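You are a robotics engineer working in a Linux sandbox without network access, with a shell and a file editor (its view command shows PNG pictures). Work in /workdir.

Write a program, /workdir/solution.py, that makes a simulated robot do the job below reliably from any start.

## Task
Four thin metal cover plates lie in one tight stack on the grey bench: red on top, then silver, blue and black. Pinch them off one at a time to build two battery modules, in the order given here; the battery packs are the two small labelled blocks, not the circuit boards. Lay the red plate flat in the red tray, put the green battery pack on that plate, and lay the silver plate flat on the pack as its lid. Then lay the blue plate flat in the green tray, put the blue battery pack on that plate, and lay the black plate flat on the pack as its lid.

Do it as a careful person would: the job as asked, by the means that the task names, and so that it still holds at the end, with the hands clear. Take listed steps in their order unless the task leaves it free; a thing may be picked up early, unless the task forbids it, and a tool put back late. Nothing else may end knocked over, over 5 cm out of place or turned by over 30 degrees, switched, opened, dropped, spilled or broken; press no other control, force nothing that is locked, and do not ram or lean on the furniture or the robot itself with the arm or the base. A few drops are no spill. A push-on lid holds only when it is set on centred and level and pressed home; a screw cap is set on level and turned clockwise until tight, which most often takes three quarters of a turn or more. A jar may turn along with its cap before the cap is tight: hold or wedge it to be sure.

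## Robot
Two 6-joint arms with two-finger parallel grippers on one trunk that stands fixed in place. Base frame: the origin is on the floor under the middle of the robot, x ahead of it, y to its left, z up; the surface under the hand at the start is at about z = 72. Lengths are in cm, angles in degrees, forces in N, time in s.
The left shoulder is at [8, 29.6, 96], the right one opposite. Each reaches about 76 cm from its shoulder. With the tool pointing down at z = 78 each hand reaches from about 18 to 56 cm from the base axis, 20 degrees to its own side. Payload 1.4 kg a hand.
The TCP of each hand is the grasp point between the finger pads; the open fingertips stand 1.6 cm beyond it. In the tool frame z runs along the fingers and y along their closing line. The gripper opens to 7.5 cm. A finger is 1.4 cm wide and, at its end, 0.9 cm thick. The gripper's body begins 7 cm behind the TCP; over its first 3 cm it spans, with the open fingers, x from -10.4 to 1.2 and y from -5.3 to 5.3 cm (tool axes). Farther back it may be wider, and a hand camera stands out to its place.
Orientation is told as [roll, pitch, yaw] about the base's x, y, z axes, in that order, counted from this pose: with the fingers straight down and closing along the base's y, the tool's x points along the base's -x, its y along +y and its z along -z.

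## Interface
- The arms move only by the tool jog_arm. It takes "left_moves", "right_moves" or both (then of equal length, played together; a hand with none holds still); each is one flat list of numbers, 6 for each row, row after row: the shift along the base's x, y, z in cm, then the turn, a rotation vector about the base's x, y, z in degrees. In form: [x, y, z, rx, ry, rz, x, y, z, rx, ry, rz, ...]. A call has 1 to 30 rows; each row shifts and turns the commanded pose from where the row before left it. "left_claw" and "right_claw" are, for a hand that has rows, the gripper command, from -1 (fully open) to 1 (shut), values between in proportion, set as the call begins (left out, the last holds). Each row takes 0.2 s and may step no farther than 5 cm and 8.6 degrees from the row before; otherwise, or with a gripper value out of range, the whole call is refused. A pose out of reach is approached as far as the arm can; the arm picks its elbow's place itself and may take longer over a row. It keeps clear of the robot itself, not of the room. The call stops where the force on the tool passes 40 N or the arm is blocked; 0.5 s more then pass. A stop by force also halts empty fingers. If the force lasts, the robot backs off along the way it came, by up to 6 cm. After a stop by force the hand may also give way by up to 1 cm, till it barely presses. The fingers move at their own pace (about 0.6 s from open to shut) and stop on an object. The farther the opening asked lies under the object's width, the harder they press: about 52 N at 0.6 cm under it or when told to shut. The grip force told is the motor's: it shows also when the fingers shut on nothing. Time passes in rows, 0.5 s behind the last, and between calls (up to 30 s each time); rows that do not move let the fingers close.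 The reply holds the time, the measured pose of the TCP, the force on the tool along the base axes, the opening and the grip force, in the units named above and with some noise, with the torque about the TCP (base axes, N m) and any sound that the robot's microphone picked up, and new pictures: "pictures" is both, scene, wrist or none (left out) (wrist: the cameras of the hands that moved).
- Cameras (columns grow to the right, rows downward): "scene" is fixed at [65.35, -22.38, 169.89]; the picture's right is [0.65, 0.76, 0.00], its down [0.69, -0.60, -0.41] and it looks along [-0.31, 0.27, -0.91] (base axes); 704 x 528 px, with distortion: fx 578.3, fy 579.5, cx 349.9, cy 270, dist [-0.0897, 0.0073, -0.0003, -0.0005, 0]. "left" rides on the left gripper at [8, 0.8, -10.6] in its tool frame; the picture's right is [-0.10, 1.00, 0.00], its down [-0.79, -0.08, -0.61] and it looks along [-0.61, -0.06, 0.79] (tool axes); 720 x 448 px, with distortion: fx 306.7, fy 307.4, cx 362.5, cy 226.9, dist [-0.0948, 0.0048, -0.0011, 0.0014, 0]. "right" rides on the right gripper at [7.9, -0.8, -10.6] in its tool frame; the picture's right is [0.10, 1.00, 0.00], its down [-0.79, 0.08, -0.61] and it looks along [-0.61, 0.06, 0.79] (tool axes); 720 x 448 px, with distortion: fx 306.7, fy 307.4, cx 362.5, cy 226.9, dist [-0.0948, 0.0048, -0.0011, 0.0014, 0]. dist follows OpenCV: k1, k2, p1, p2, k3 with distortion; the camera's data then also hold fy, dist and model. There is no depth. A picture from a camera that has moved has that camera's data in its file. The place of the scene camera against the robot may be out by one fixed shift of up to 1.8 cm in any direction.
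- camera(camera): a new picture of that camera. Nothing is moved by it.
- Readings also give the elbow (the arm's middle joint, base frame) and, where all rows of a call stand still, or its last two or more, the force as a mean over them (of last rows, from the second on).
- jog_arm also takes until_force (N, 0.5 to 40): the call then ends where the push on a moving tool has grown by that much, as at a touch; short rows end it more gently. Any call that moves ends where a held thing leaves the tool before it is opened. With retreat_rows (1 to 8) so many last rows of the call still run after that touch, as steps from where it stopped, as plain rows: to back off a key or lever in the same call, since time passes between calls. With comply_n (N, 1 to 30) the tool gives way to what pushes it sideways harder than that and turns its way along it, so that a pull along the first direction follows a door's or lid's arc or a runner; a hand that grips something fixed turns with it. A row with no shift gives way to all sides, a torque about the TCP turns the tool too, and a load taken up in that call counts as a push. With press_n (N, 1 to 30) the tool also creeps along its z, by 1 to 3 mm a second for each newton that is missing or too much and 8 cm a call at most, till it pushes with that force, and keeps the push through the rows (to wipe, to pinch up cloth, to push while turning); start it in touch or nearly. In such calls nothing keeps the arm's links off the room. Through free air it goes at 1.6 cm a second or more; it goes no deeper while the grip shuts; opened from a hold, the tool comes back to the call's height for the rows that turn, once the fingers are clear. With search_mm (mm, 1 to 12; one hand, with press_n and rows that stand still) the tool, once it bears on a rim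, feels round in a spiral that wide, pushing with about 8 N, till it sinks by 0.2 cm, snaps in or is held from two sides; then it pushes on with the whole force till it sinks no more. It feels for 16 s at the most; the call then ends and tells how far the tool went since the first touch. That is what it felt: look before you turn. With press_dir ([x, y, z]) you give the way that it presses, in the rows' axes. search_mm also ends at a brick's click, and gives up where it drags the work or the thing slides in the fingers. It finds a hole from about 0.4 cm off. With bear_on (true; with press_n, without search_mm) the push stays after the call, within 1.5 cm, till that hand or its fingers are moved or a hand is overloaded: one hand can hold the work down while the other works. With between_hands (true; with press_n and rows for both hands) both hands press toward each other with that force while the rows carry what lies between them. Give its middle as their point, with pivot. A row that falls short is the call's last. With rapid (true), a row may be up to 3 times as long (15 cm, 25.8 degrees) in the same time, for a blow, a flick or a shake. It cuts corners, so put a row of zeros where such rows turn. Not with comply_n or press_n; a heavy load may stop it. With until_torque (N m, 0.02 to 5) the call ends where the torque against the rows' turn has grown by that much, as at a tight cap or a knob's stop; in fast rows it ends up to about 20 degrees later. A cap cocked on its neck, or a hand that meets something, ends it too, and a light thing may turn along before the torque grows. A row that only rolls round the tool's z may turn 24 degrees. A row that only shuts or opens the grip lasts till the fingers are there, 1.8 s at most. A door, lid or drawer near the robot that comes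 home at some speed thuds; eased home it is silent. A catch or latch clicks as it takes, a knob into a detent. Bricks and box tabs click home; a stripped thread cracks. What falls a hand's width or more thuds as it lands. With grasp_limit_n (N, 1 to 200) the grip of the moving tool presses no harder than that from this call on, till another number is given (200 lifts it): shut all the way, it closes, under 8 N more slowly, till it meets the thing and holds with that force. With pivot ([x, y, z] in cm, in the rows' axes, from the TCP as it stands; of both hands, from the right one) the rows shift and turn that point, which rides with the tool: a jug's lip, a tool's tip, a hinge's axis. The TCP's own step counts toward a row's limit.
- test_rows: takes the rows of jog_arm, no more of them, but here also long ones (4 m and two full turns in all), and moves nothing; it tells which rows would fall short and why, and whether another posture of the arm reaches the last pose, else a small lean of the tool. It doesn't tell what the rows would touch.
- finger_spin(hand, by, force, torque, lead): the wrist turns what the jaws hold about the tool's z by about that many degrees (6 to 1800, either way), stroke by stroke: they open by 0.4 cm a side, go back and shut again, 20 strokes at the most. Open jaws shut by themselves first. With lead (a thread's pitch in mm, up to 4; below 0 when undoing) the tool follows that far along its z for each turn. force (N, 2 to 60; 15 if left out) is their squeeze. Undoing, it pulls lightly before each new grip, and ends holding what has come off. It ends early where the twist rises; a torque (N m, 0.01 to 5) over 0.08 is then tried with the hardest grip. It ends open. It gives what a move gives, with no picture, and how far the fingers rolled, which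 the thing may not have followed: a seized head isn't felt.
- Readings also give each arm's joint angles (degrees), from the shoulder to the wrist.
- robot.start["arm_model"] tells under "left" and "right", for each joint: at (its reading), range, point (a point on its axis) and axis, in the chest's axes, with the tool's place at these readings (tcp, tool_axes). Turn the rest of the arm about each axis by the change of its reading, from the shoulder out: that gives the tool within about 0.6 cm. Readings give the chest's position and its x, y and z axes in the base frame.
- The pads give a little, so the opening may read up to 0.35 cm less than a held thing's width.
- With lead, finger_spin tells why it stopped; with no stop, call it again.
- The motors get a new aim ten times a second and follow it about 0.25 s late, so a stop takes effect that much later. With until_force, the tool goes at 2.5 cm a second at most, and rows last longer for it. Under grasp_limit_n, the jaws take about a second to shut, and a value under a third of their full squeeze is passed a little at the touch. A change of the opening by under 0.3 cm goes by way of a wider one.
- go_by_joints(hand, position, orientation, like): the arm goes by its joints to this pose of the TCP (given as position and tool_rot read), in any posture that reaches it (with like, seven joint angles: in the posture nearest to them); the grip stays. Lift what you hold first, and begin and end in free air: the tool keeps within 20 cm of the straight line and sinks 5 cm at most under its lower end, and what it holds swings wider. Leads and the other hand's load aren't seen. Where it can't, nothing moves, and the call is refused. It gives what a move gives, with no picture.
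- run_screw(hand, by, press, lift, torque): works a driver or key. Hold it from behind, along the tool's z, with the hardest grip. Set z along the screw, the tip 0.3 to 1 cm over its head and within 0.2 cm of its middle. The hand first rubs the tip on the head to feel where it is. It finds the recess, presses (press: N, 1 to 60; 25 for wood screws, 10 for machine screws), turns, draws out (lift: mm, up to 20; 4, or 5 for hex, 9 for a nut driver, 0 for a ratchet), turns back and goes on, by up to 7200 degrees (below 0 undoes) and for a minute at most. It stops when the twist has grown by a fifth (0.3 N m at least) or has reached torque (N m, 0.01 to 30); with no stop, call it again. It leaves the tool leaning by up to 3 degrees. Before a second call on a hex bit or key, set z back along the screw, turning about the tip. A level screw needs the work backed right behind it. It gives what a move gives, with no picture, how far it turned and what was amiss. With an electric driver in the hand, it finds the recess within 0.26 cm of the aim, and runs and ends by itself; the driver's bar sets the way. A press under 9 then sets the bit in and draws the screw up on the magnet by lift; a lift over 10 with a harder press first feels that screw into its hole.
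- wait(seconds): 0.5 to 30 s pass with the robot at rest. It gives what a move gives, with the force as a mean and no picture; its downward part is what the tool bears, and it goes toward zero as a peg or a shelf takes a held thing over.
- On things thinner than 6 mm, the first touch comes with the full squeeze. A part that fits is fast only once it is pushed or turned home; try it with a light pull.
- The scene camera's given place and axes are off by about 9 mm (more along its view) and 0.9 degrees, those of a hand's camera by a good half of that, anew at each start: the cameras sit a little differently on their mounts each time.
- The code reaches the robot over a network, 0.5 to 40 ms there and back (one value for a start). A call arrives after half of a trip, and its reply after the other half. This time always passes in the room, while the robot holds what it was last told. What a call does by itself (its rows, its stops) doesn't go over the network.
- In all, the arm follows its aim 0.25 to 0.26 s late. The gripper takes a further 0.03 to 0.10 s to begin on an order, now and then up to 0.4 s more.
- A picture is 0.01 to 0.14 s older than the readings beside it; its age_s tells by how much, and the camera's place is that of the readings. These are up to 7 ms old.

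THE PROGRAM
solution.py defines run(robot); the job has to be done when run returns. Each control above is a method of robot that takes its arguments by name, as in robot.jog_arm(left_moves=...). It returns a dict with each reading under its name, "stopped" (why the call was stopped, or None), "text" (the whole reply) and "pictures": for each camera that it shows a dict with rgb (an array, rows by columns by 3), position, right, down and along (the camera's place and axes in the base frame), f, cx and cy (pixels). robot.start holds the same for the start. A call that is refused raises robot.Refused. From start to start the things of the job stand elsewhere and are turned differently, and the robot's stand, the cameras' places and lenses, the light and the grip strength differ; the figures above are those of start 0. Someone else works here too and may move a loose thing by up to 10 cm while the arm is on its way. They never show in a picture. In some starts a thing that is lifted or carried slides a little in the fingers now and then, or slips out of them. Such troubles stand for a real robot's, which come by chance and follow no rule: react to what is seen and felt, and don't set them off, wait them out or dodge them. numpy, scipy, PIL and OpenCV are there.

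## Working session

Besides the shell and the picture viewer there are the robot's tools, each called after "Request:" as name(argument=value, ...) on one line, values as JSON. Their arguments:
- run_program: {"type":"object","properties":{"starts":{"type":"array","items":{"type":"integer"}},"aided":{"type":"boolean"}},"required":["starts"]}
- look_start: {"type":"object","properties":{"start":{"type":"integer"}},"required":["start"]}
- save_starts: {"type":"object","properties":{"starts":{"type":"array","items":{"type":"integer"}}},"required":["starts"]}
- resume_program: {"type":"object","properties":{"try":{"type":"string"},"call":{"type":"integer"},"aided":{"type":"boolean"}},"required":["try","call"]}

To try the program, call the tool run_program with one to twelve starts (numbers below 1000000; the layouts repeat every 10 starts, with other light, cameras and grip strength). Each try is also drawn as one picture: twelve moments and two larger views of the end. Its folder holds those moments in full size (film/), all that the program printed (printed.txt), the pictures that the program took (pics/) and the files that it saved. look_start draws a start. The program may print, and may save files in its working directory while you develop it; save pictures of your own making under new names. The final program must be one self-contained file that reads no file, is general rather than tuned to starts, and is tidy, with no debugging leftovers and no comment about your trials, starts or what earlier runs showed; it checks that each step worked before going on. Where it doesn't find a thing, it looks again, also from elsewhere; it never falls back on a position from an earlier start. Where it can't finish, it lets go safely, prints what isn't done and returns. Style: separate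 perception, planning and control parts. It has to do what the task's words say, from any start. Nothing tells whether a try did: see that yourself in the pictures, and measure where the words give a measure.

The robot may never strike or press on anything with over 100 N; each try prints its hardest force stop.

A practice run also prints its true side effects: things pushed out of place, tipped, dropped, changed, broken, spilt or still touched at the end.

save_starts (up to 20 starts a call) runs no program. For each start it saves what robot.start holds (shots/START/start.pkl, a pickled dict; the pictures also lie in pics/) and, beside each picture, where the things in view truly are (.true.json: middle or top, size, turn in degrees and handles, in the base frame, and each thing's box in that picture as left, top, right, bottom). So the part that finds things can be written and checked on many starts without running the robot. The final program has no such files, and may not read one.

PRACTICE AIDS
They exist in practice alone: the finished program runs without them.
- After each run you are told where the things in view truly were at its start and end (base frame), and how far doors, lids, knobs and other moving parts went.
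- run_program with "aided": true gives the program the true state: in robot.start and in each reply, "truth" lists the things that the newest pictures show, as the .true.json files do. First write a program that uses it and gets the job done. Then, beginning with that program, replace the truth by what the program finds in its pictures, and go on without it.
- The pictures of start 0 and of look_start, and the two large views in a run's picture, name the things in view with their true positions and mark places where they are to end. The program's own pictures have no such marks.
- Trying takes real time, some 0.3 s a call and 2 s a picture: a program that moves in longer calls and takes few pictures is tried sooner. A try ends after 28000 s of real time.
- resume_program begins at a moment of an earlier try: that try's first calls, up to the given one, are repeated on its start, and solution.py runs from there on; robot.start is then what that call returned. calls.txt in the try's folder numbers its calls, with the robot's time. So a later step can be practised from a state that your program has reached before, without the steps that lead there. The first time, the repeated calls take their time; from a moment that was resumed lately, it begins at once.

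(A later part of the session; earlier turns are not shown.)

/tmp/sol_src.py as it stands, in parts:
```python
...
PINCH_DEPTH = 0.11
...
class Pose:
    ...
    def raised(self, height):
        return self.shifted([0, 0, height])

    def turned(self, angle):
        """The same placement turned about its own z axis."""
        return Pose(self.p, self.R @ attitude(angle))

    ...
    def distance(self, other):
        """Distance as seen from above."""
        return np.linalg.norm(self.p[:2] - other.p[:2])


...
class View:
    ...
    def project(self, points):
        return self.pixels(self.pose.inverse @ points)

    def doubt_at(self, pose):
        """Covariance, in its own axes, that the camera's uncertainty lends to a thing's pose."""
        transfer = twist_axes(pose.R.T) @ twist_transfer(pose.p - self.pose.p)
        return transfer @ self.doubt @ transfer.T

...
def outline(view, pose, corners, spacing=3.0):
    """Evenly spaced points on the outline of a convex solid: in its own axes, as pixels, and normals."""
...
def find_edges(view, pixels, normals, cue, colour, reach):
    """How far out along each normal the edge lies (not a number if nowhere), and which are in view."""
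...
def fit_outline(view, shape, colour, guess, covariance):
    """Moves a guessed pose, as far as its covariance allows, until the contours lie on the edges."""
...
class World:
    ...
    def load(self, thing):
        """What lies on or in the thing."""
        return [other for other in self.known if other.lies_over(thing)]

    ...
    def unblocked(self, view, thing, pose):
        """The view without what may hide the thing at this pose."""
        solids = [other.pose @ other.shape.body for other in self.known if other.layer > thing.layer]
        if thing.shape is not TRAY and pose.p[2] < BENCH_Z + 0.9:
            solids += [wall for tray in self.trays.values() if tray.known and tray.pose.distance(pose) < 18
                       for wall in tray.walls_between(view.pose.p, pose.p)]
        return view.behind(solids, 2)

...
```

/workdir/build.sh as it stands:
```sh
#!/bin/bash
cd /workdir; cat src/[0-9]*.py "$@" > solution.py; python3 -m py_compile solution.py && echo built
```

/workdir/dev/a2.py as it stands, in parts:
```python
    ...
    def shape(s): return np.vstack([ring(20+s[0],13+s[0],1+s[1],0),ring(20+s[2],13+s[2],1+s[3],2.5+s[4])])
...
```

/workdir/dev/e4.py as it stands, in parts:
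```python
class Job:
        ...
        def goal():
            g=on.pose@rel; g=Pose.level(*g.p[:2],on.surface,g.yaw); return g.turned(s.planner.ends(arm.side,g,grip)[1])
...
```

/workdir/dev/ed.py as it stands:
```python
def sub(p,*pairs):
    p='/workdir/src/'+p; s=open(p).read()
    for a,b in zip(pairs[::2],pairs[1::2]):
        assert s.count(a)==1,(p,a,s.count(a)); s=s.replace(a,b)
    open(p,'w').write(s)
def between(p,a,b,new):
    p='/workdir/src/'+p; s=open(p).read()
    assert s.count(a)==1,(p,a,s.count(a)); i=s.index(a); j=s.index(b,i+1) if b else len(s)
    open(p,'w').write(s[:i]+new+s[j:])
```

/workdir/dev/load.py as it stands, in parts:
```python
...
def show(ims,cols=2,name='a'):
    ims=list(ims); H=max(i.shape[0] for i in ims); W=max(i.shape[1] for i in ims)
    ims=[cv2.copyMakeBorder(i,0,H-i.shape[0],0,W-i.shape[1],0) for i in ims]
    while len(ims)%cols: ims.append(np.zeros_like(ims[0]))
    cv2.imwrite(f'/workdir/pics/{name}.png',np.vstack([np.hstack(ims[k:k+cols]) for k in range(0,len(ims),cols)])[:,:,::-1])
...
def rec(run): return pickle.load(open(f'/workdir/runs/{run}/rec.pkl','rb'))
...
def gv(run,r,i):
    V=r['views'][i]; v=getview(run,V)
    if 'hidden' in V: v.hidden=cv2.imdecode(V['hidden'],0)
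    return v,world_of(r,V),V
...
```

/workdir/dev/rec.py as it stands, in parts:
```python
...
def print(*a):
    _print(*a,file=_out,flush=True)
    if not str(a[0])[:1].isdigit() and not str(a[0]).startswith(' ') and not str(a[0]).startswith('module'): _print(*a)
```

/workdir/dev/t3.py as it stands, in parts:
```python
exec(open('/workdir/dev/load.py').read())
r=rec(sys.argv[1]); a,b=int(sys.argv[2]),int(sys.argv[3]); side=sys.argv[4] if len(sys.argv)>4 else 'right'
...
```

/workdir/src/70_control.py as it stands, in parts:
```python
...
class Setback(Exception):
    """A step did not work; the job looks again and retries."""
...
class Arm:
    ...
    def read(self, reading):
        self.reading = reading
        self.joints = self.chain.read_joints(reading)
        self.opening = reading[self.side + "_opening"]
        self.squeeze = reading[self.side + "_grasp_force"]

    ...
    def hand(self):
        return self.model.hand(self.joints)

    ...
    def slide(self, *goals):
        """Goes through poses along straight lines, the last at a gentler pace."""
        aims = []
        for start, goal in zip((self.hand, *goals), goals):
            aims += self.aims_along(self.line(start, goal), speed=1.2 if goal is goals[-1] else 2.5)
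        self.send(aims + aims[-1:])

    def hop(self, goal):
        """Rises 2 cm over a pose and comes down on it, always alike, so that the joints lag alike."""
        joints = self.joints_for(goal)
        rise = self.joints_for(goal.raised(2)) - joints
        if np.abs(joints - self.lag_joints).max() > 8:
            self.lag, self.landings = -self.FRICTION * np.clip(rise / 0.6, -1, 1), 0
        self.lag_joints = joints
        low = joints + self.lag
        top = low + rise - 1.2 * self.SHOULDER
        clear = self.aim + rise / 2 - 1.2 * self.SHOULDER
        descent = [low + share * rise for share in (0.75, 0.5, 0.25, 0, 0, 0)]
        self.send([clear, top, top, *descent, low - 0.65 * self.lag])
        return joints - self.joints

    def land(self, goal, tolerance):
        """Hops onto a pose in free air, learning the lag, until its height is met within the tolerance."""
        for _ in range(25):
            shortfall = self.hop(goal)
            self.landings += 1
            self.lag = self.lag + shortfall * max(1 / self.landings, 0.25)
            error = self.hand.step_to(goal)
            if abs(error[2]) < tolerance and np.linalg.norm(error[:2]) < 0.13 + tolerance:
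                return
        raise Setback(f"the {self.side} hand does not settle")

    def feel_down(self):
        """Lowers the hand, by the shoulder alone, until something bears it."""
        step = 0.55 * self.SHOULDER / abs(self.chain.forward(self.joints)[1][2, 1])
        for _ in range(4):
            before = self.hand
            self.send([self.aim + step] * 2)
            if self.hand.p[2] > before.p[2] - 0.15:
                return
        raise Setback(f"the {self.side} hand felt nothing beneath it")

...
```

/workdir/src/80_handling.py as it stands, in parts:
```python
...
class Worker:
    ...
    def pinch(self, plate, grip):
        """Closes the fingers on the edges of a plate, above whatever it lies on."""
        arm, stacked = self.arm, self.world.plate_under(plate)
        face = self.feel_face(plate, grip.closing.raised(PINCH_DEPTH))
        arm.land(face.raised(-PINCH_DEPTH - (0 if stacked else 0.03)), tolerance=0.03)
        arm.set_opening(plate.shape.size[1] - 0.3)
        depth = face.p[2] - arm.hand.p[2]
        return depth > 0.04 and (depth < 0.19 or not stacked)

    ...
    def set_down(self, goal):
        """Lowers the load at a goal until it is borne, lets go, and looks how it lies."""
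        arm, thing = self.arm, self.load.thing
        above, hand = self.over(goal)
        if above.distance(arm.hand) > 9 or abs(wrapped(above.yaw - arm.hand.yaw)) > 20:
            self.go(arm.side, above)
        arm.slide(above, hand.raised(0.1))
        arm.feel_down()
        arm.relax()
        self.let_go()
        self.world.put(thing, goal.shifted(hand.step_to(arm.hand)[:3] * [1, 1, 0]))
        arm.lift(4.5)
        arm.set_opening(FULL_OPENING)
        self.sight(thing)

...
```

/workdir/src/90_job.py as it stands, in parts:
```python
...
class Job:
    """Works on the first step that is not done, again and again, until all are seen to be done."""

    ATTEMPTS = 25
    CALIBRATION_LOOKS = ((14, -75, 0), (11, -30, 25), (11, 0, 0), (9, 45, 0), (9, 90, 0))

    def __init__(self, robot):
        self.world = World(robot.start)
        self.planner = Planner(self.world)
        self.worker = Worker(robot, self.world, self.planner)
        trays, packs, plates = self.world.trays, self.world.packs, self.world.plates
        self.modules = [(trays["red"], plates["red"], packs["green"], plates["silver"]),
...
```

```bash
cd /workdir; python3 - <<'E'
exec(open('dev/ed.py').read())
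between('70_control.py','    def land(self','    def feel_down','''    def land(self, goal, higher, lower):
        """Hops onto a pose, learning the lag, until the hand rests no more than so much higher or lower."""
        for _ in range(20):
            shortfall = self.hop(goal)
            self.landings += 1
            self.lag = self.lag + shortfall * max(1 / self.landings, 0.25)
            if -lower < self.hand.p[2] - goal.p[2] < higher and self.hand.distance(goal) < 0.28:
                return
        self.landings = 0
        raise Setback(f"the {self.side} hand does not settle")

''')
sub('70_control.py','if np.abs(joints - self.lag_joints).max() > 8:','if not self.landings or np.abs(joints - self.lag_joints).max() > 8:')
sub('80_handling.py','arm.land(face.raised(-PINCH_DEPTH - (0 if stacked else 0.03)), tolerance=0.03)','arm.land(face.raised(-PINCH_DEPTH), higher=0.035, lower=0.03 if stacked else 0.1)',
'''        arm.slide(above, hand.raised(0.1))
''','''        arm.slide(above, hand.raised(1.0))
        arm.slide(hand.raised(0.1))
''')
sub('90_job.py','ATTEMPTS = 25','ATTEMPTS = 35')
E
./build.sh dev/rec.py dev/hook.py; mkdir -p bak; cp -r src bak/src_a
```

```text
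built
```

Request:
run_program(starts=[0,1,2,3,4,9], aided=true)

```text
start 0: the program ran to its end; ended at 443 s after 254 calls; force stops 0; side effects: none; picture: runs/015_start0/film.png
truly, at the start (base frame, cm): aluminium plate middle [44.0, -27.0, 72.7], turned -90.0 degrees; red rework tray middle [46.4, 4.5, 73.2], turned 173.0 degrees; battery pack middle [43.0, 22.5, 73.1], turned -158.0 degrees; aluminium plate middle [44.0, -27.0, 72.5], turned -90.0 degrees; aluminium plate middle [44.0, -27.0, 72.3], turned -90.0 degrees; green pass tray middle [42.0, -13.0, 73.2], turned 0.0 degrees; battery pack middle [56.1, 25.4, 73.1], turned -132.0 degrees; aluminium plate middle [44.0, -27.0, 72.1], turned -90.0 degrees; flash button middle [59.2, -49.0, 77.2], slid to -0.0 (shut 0.0, open 0.4); test button middle [59.2, -44.0, 77.2], slid to -0.0 (shut 0.0, open 0.4); inspect button middle [65.0, 37.0, 78.7], slid to -0.0 (shut 0.0, open 0.4); tester lid clamp middle [67.1, -61.8, 81.7], turned to 90.0 degrees (shut 0.0, open 90.0); circuit board middle [58.0, -27.0, 72.9], turned -86.0 degrees; engrave button middle [65.0, 45.0, 78.7], slid to -0.0 (shut 0.0, open 0.4); tester lid middle [72.8, -52.0, 80.0], turned to -0.0 degrees (shut 0.0, open 100.0); hex key middle [65.5, -31.0, 72.2], turned -85.0 degrees
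truly, at the end (base frame, cm): aluminium plate middle [44.6, 4.5, 72.5], turned -67.0 degrees; red rework tray middle [46.2, 4.5, 73.2], turned 173.0 degrees; aluminium plate middle [44.8, 4.5, 74.9], turned -67.0 degrees; aluminium plate middle [40.1, -13.0, 72.5], turned -91.0 degrees; green pass tray middle [42.3, -13.0, 73.2], turned 0.0 degrees; battery pack middle [39.8, -13.0, 73.7], turned 179.0 degrees; aluminium plate middle [39.8, -13.0, 74.9], turned -91.0 degrees; flash button middle [59.2, -49.0, 77.2], slid to -0.0 (shut 0.0, open 0.4); engrave button middle [65.0, 45.0, 78.7], slid to -0.0 (shut 0.0, open 0.4); main switch middle [65.0, 55.0, 79.1], turned to 0.0 degrees (shut 0.0, open 90.0); inspect button middle [65.0, 37.0, 78.7], slid to -0.0 (shut 0.0, open 0.4); circuit board middle [58.0, -27.0, 72.9], turned -86.0 degrees; tester lid clamp middle [67.1, -61.8, 81.7], turned to 90.0 degrees (shut 0.0, open 90.0); hex key middle [65.5, -31.0, 72.2], turned -85.0 degrees; tester lid middle [72.8, -52.0, 80.0], turned to -0.0 degrees (shut 0.0, open 100.0); sprung pin bed middle [73.0, -52.0, 76.8], slid to -0.0 (shut 0.0, open 0.1)
truly, parts that move: flash button slides from 0 (shut) to 4 (open) mm: -0 at the start, -0 to -0 on the way, -0 at the end; test button slides from 0 (shut) to 4 (open) mm: -0 at the start, -0 to -0 on the way, -0 at the end; inspect button slides from 0 (shut) to 4 (open) mm: -0 at the start, -0 to -0 on the way, -0 at the end; tester lid clamp turns from 0 (shut) to 90 (open) degrees: 90 at the start, 90 to 90 on the way, 90 at the end; engrave button slides from 0 (shut) to 4 (open) mm: -0 at the start, -0 to -0 on the way, -0 at the end; tester lid turns from 0 (shut) to 100 (open) degrees: -0 at the start, -0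 to -0 on the way, -0 at the end; main switch turns from 0 (shut) to 90 (open) degrees: 0 at the start, 0 to 0 on the way, 0 at the end; kitchen scale tare button slides from 0 (shut) to 2 (open) mm: -0 at the start, -0 to -0 on the way, -0 at the end
the blue plate did not stay behind
end n254 t443 cpu 58

start 1: the program ran to its end; ended at 1155 s after 836 calls; force stops 0; side effects: plate doesn't lie flat; picture: runs/015_start1/film.png
truly, at the start (base frame, cm): aluminium plate middle [44.0, -27.0, 72.7], turned -90.0 degrees; red rework tray middle [33.6, 4.8, 73.2], turned -2.0 degrees; battery pack middle [47.9, 22.4, 73.1], turned 20.0 degrees; aluminium plate middle [44.0, -27.0, 72.5], turned -90.0 degrees; aluminium plate middle [44.0, -27.0, 72.3], turned -90.0 degrees; green pass tray middle [42.0, -13.0, 73.2], turned 0.0 degrees; battery pack middle [53.3, 5.0, 73.1], turned 2.0 degrees; aluminium plate middle [44.0, -27.0, 72.1], turned -90.0 degrees; circuit board middle [58.0, -27.0, 72.9], turned -86.0 degrees; hex key middle [65.5, -31.0, 72.2], turned -85.0 degrees; test button middle [59.2, -44.0, 77.2], slid to -0.0 (shut 0.0, open 0.4); flash button middle [59.2, -49.0, 77.2], slid to -0.0 (shut 0.0, open 0.4)
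truly, at the end (base frame, cm): aluminium plate middle [44.9, -24.2, 72.5], turned -82.0 degrees; red rework tray middle [33.6, 4.8, 73.2], turned -2.0 degrees; battery pack middle [47.9, 22.4, 73.1], turned 20.0 degrees; aluminium plate middle [41.4, -27.5, 72.5], turned -87.0 degrees; aluminium plate middle [42.7, -27.2, 72.3], turned -89.0 degrees; green pass tray middle [42.0, -13.0, 73.2], turned 0.0 degrees; battery pack middle [53.3, 5.0, 73.1], turned 2.0 degrees; aluminium plate middle [44.0, -27.0, 72.1], turned -90.0 degrees; engrave button middle [65.0, 45.0, 78.7], slid to -0.0 (shut 0.0, open 0.4); inspect button middle [65.0, 37.0, 78.7], slid to -0.0 (shut 0.0, open 0.4); circuit board middle [58.0, -27.0, 72.9], turned -86.0 degrees; tester lid clamp middle [67.1, -61.8, 81.7], turned to 90.0 degrees (shut 0.0, open 90.0); hex key middle [65.5, -31.0, 72.2], turned -85.0 degrees; tester lid middle [72.8, -52.0, 80.0], turned to -0.0 degrees (shut 0.0, open 100.0)
truly, parts that move: test button slides from 0 (shut) to 4 (open) mm: -0 at the start, -0 to -0 on the way, -0 at the end; flash button slides from 0 (shut) to 4 (open) mm: -0 at the start, -0 to -0 on the way, -0 at the end; engrave button slides from 0 (shut) to 4 (open) mm: -0 at the start, -0 to -0 on the way, -0 at the end; main switch turns from 0 (shut) to 90 (open) degrees: 0 at the start, 0 to 0 on the way, 0 at the end; inspect button slides from 0 (shut) to 4 (open) mm: -0 at the start, -0 to -0 on the way, -0 at the end; tester lid clamp turns from 0 (shut) to 90 (open) degrees: 90 at the start, 90 to 90 on the way, 90 at the end; tester lid turns from 0 (shut) to 100 (open) degrees: -0 at the start, -0 to -0 on the way, -0 at the end; kitchen scale tare button slides from 0 (shut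) to 2 (open) mm: -0 at the start, -0 to -0 on the way, -0 at the end
the right arm stopped: stopped in row 7 (right hand): the held thing left the tool; the commanded pose is now the measured one
DRAG the red plate n65 t130 [ 46.05 -24.1   72.43   8.33   8.03  94.61]
the red plate does not feel level
the red plate does not feel level
the red plate does not feel level
the red plate does not feel level
the red plate does not feel level
the red plate does not feel level
the red plate does not feel level
the red plate does not feel level
the red plate does not feel level
the red plate does not feel level
the red plate does not feel level
the red plate does not feel level
the red plate does not feel level
the red plate does not feel level
the red plate does not feel level
the red plate does not feel level
the red plate does not feel level
the red plate does not feel level
the red plate does not feel level
the red plate does not feel level
the red plate does not feel level
the red plate does not feel level
the red plate does not feel level
the red plate does not feel level
the red plate does not feel level
the red plate does not feel level
the red plate does not feel level
the red plate does not feel level
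the red plate does not feel level
Not done: the red plate on the red tray.
Not done: the green pack on the red plate.
Not done: the silver plate on the green pack.
Not done: the blue plate on the green tray.
Not done: the blue pack on the blue plate.
Not done: the black plate on the blue pack.
end n836 t1155 cpu 128

start 2: the program ran to its end; ended at 576 s after 314 calls; force stops 0; side effects: none; picture: runs/015_start2/film.png
truly, at the start (base frame, cm): aluminium plate middle [49.0, -27.0, 72.7], turned -90.0 degrees; red rework tray middle [42.8, 13.1, 73.2], turned 45.0 degrees; battery pack middle [42.9, 29.4, 73.1], turned 86.0 degrees; aluminium plate middle [49.0, -27.0, 72.5], turned -90.0 degrees; aluminium plate middle [49.0, -27.0, 72.3], turned -90.0 degrees; green pass tray middle [47.0, -13.0, 73.2], turned 0.0 degrees; battery pack middle [65.0, 20.9, 73.1], turned -110.0 degrees; aluminium plate middle [49.0, -27.0, 72.1], turned -90.0 degrees; circuit board middle [63.0, -27.0, 72.9], turned -86.0 degrees; inspect button middle [70.0, 37.0, 78.7], slid to -0.0 (shut 0.0, open 0.4)
truly, at the end (base frame, cm): aluminium plate middle [39.7, 9.9, 72.5], turned -60.0 degrees; red rework tray middle [42.7, 13.0, 73.2], turned 45.0 degrees; aluminium plate middle [39.8, 10.1, 74.9], turned -60.0 degrees; aluminium plate middle [44.8, -12.8, 72.5], turned -90.0 degrees; green pass tray middle [46.8, -13.0, 73.2], turned 0.0 degrees; battery pack middle [44.7, -13.2, 73.7], turned -179.0 degrees; aluminium plate middle [44.8, -13.1, 74.9], turned -89.0 degrees; flash button middle [64.2, -49.0, 77.2], slid to -0.0 (shut 0.0, open 0.4); test button middle [64.2, -44.0, 77.2], slid to -0.0 (shut 0.0, open 0.4); engrave button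 middle [70.0, 45.0, 78.7], slid to -0.0 (shut 0.0, open 0.4); main switch middle [70.0, 55.0, 79.1], turned to 0.0 degrees (shut 0.0, open 90.0); inspect button middle [70.0, 37.0, 78.7], slid to -0.0 (shut 0.0, open 0.4); circuit board middle [63.0, -27.0, 72.9], turned -86.0 degrees
truly, parts that move: inspect button slides from 0 (shut) to 4 (open) mm: -0 at the start, -0 to -0 on the way, -0 at the end; engrave button slides from 0 (shut) to 4 (open) mm: -0 at the start, -0 to -0 on the way, -0 at the end; main switch turns from 0 (shut) to 90 (open) degrees: 0 at the start, 0 to 0 on the way, 0 at the end; flash button slides from 0 (shut) to 4 (open) mm: -0 at the start, -0 to -0 on the way, -0 at the end; test button slides from 0 (shut) to 4 (open) mm: -0 at the start, -0 to -0 on the way, -0 at the end; reset button slides from 0 (shut) to 4 (open) mm: -0 at the start, -0 to -0 on the way, -0 at the end; kitchen scale tare button slides from 0 (shut) to 2 (open) mm: -0 at the start, -0 to -0 on the way, -0 at the end; tester lid turns from 0 (shut) to 100 (open) degrees: -0 at the start, -0 to -0 on the way, -0 at the end
the blue plate did not stay behind
the right arm stopped: stopped in row 8 (right hand): the held thing left the tool; the commanded pose is now the measured one
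the right arm stopped: stopped in row 6 (right hand): the held thing left the tool; the commanded pose is now the measured one
end n314 t576 cpu 83

start 3: the program ran to its end; ended at 480 s after 246 calls; force stops 0; side effects: none; picture: runs/015_start3/film.png
truly, at the start (base frame, cm): aluminium plate middle [44.0, -22.0, 72.7], turned -90.0 degrees; red rework tray middle [32.7, 10.6, 73.2], turned 174.0 degrees; battery pack middle [29.0, 31.6, 73.1], turned 121.0 degrees; aluminium plate middle [44.0, -22.0, 72.5], turned -90.0 degrees; aluminium plate middle [44.0, -22.0, 72.3], turned -90.0 degrees; green pass tray middle [41.4, -6.1, 73.2], turned -178.0 degrees; battery pack middle [57.9, 16.7, 73.1], turned -116.0 degrees; aluminium plate middle [44.0, -22.0, 72.1], turned -90.0 degrees
truly, at the end (base frame, cm): aluminium plate middle [31.0, 10.8, 72.5], turned -5.0 degrees; red rework tray middle [32.7, 10.6, 73.2], turned 174.0 degrees; aluminium plate middle [30.8, 11.0, 74.9], turned -5.0 degrees; aluminium plate middle [41.5, -6.2, 72.5], turned -88.0 degrees; green pass tray middle [41.3, -6.1, 73.2], turned -178.0 degrees; battery pack middle [41.6, -6.2, 73.7], turned -178.0 degrees; aluminium plate middle [41.8, -6.2, 74.9], turned -88.0 degrees; flash button middle [59.2, -44.0, 77.2], slid to -0.0 (shut 0.0, open 0.4); test button middle [59.2, -39.0, 77.2], slid to -0.0 (shut 0.0, open 0.4); engrave button middle [65.0, 50.0, 78.7], slid to -0.0 (shut 0.0, open 0.4); main switch middle [65.0, 60.0, 79.1], turned to 0.0 degrees (shut 0.0, open 90.0); circuit board middle [58.0, -22.0, 72.9], turned -86.0 degrees; tester lid middle [72.8, -47.0, 80.0], turned to -0.0 degrees (shut 0.0, open 100.0)
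truly, parts that move: engrave button slides from 0 (shut) to 4 (open) mm: -0 at the start, -0 to -0 on the way, -0 at the end; main switch turns from 0 (shut) to 90 (open) degrees: 0 at the start, 0 to 0 on the way, 0 at the end; flash button slides from 0 (shut) to 4 (open) mm: -0 at the start, -0 to -0 on the way, -0 at the end; test button slides from 0 (shut) to 4 (open) mm: -0 at the start, -0 to -0 on the way, -0 at the end; tester lid clamp turns from 0 (shut) to 90 (open) degrees: 90 at the start, 90 to 90 on the way, 90 at the end; tester lid turns from 0 (shut) to 100 (open) degrees: -0 at the start, -0 to -0 on the way, -0 at the end; inspect button slides from 0 (shut) to 4 (open) mm: -0 at the start, -0 to -0 on the way, -0 at the end; kitchen scale tare button slides from 0 (shut) to 2 (open) mm: -0 at the start, -0 to -0 on the way, -0 at the end
the right arm stopped: stopped in row 15 (right hand): the held thing left the tool; the commanded pose is now the measured one
end n246 t480 cpu 88

start 4: the program ran to its end; ended at 405 s after 220 calls; force stops 0; side effects: none; picture: runs/015_start4/film.png
truly, at the start (base frame, cm): aluminium plate middle [44.0, -27.0, 72.7], turned -90.0 degrees; red rework tray middle [36.7, 6.7, 73.2], turned 98.0 degrees; battery pack middle [45.4, 34.8, 73.1], turned -132.0 degrees; aluminium plate middle [44.0, -27.0, 72.5], turned -90.0 degrees; aluminium plate middle [44.0, -27.0, 72.3], turned -90.0 degrees; green pass tray middle [42.0, -13.0, 73.2], turned 0.0 degrees; battery pack middle [52.5, 16.1, 73.1], turned 24.0 degrees; aluminium plate middle [44.0, -27.0, 72.1], turned -90.0 degrees; flash button middle [59.2, -49.0, 77.2], slid to -0.0 (shut 0.0, open 0.4); test button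 middle [59.2, -44.0, 77.2], slid to -0.0 (shut 0.0, open 0.4); tester lid clamp middle [67.1, -61.8, 81.7], turned to 90.0 degrees (shut 0.0, open 90.0); circuit board middle [58.0, -27.0, 72.9], turned -86.0 degrees; inspect button middle [65.0, 37.0, 78.7], slid to -0.0 (shut 0.0, open 0.4); tester lid middle [72.8, -52.0, 80.0], turned to -0.0 degrees (shut 0.0, open 100.0); hex key middle [65.5, -31.0, 72.2], turned -85.0 degrees; sprung pin bed middle [73.0, -52.0, 76.8], slid to -0.0 (shut 0.0, open 0.1)
truly, at the end (base frame, cm): aluminium plate middle [36.7, 6.7, 72.5], turned -82.0 degrees; red rework tray middle [36.9, 6.7, 73.2], turned 98.0 degrees; aluminium plate middle [36.5, 6.5, 74.9], turned -83.0 degrees; aluminium plate middle [46.2, -13.9, 72.5], turned -90.0 degrees; green pass tray middle [48.4, -14.0, 73.2], turned 0.0 degrees; battery pack middle [45.9, -14.1, 73.7], turned 0.0 degrees; aluminium plate middle [45.8, -14.1, 74.9], turned -90.0 degrees; engrave button middle [65.0, 45.0, 78.7], slid to -0.0 (shut 0.0, open 0.4); main switch middle [65.0, 55.0, 79.1], turned to 0.0 degrees (shut 0.0, open 90.0); inspect button middle [65.0, 37.0, 78.7], slid to -0.0 (shut 0.0, open 0.4); circuit board middle [58.0, -27.0, 72.9], turned -86.0 degrees; tester lid clamp middle [67.1, -61.8, 81.7], turned to 90.0 degrees (shut 0.0, open 90.0); hex key middle [65.5, -31.0, 72.2], turned -85.0 degrees; tester lid middle [72.8, -52.0, 80.0], turned to -0.0 degrees (shut 0.0, open 100.0)
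truly, parts that move: flash button slides from 0 (shut) to 4 (open) mm: -0 at the start, -0 to -0 on the way, -0 at the end; test button slides from 0 (shut) to 4 (open) mm: -0 at the start, -0 to -0 on the way, -0 at the end; tester lid clamp turns from 0 (shut) to 90 (open) degrees: 90 at the start, 90 to 90 on the way, 90 at the end; inspect button slides from 0 (shut) to 4 (open) mm: -0 at the start, -0 to -0 on the way, -0 at the end; tester lid turns from 0 (shut) to 100 (open) degrees: -0 at the start, -0 to -0 on the way, -0 at the end; sprung pin bed slides from 0 (shut) to 1 (open) mm: -0 at the start, -0 to -0 on the way, -0 at the end; engrave button slides from 0 (shut) to 4 (open) mm: -0 at the start, -0 to -0 on the way, -0 at the end; main switch turns from 0 (shut) to 90 (open) degrees: 0 at the start, 0 to 0 on the way, 0 at the end
end n220 t405 cpu 61

start 9: the program ran to its end; ended at 420 s after 222 calls; force stops 0; side effects: none; picture: runs/015_start9/film.png
truly, at the start (base frame, cm): aluminium plate middle [44.0, -27.0, 72.7], turned -90.0 degrees; red rework tray middle [35.9, 5.1, 73.2], turned -179.0 degrees; battery pack middle [39.3, 19.9, 73.1], turned 152.0 degrees; aluminium plate middle [44.0, -27.0, 72.5], turned -90.0 degrees; aluminium plate middle [44.0, -27.0, 72.3], turned -90.0 degrees; green pass tray middle [36.6, -12.0, 73.2], turned 15.0 degrees; battery pack middle [62.1, 17.0, 73.1], turned 180.0 degrees; aluminium plate middle [44.0, -27.0, 72.1], turned -90.0 degrees; circuit board middle [58.0, -27.0, 72.9], turned -86.0 degrees; test button middle [59.2, -44.0, 77.2], slid to -0.0 (shut 0.0, open 0.4); hex key middle [65.5, -31.0, 72.2], turned -85.0 degrees; flash button middle [59.2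, -49.0, 77.2], slid to -0.0 (shut 0.0, open 0.4)
truly, at the end (base frame, cm): aluminium plate middle [36.0, 5.2, 72.5], turned 0.0 degrees; red rework tray middle [35.9, 5.1, 73.2], turned -179.0 degrees; aluminium plate middle [36.0, 5.4, 74.9], turned 0.0 degrees; aluminium plate middle [36.6, -11.8, 72.5], turned -76.0 degrees; green pass tray middle [37.0, -11.9, 73.2], turned 15.0 degrees; battery pack middle [36.9, -11.6, 73.7], turned -168.0 degrees; aluminium plate middle [36.4, -11.5, 74.9], turned -79.0 degrees; flash button middle [59.2, -49.0, 77.2], slid to -0.0 (shut 0.0, open 0.4); test button middle [59.2, -44.0, 77.2], slid to -0.0 (shut 0.0, open 0.4); engrave button middle [65.0, 45.0, 78.7], slid to -0.0 (shut 0.0, open 0.4); main switch middle [65.0, 55.0, 79.1], turned to 0.0 degrees (shut 0.0, open 90.0); circuit board middle [58.0, -27.0, 72.9], turned -86.0 degrees; inspect button middle [65.0, 37.0, 78.7], slid to -0.0 (shut 0.0, open 0.4); tester lid clamp middle [67.1, -61.8, 81.7], turned to 90.0 degrees (shut 0.0, open 90.0); hex key middle [65.5, -31.0, 72.2], turned -85.0 degrees; tester lid middle [72.8, -52.0, 80.0], turned to -0.0 degrees (shut 0.0, open 100.0)
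truly, parts that move: test button slides from 0 (shut) to 4 (open) mm: -0 at the start, -0 to -0 on the way, -0 at the end; flash button slides from 0 (shut) to 4 (open) mm: -0 at the start, -0 to -0 on the way, -0 at the end; engrave button slides from 0 (shut) to 4 (open) mm: -0 at the start, -0 to -0 on the way, -0 at the end; main switch turns from 0 (shut) to 90 (open) degrees: 0 at the start, 0 to 0 on the way, 0 at the end; inspect button slides from 0 (shut) to 4 (open) mm: -0 at the start, -0 to -0 on the way, -0 at the end; tester lid clamp turns from 0 (shut) to 90 (open) degrees: 90 at the start, 90 to 90 on the way, 90 at the end; tester lid turns from 0 (shut) to 100 (open) degrees: -0 at the start, -0 to -0 on the way, -0 at the end; kitchen scale tare button slides from 0 (shut) to 2 (open) mm: -0 at the start, -0 to -0 on the way, -0 at the end
end n222 t420 cpu 64
```

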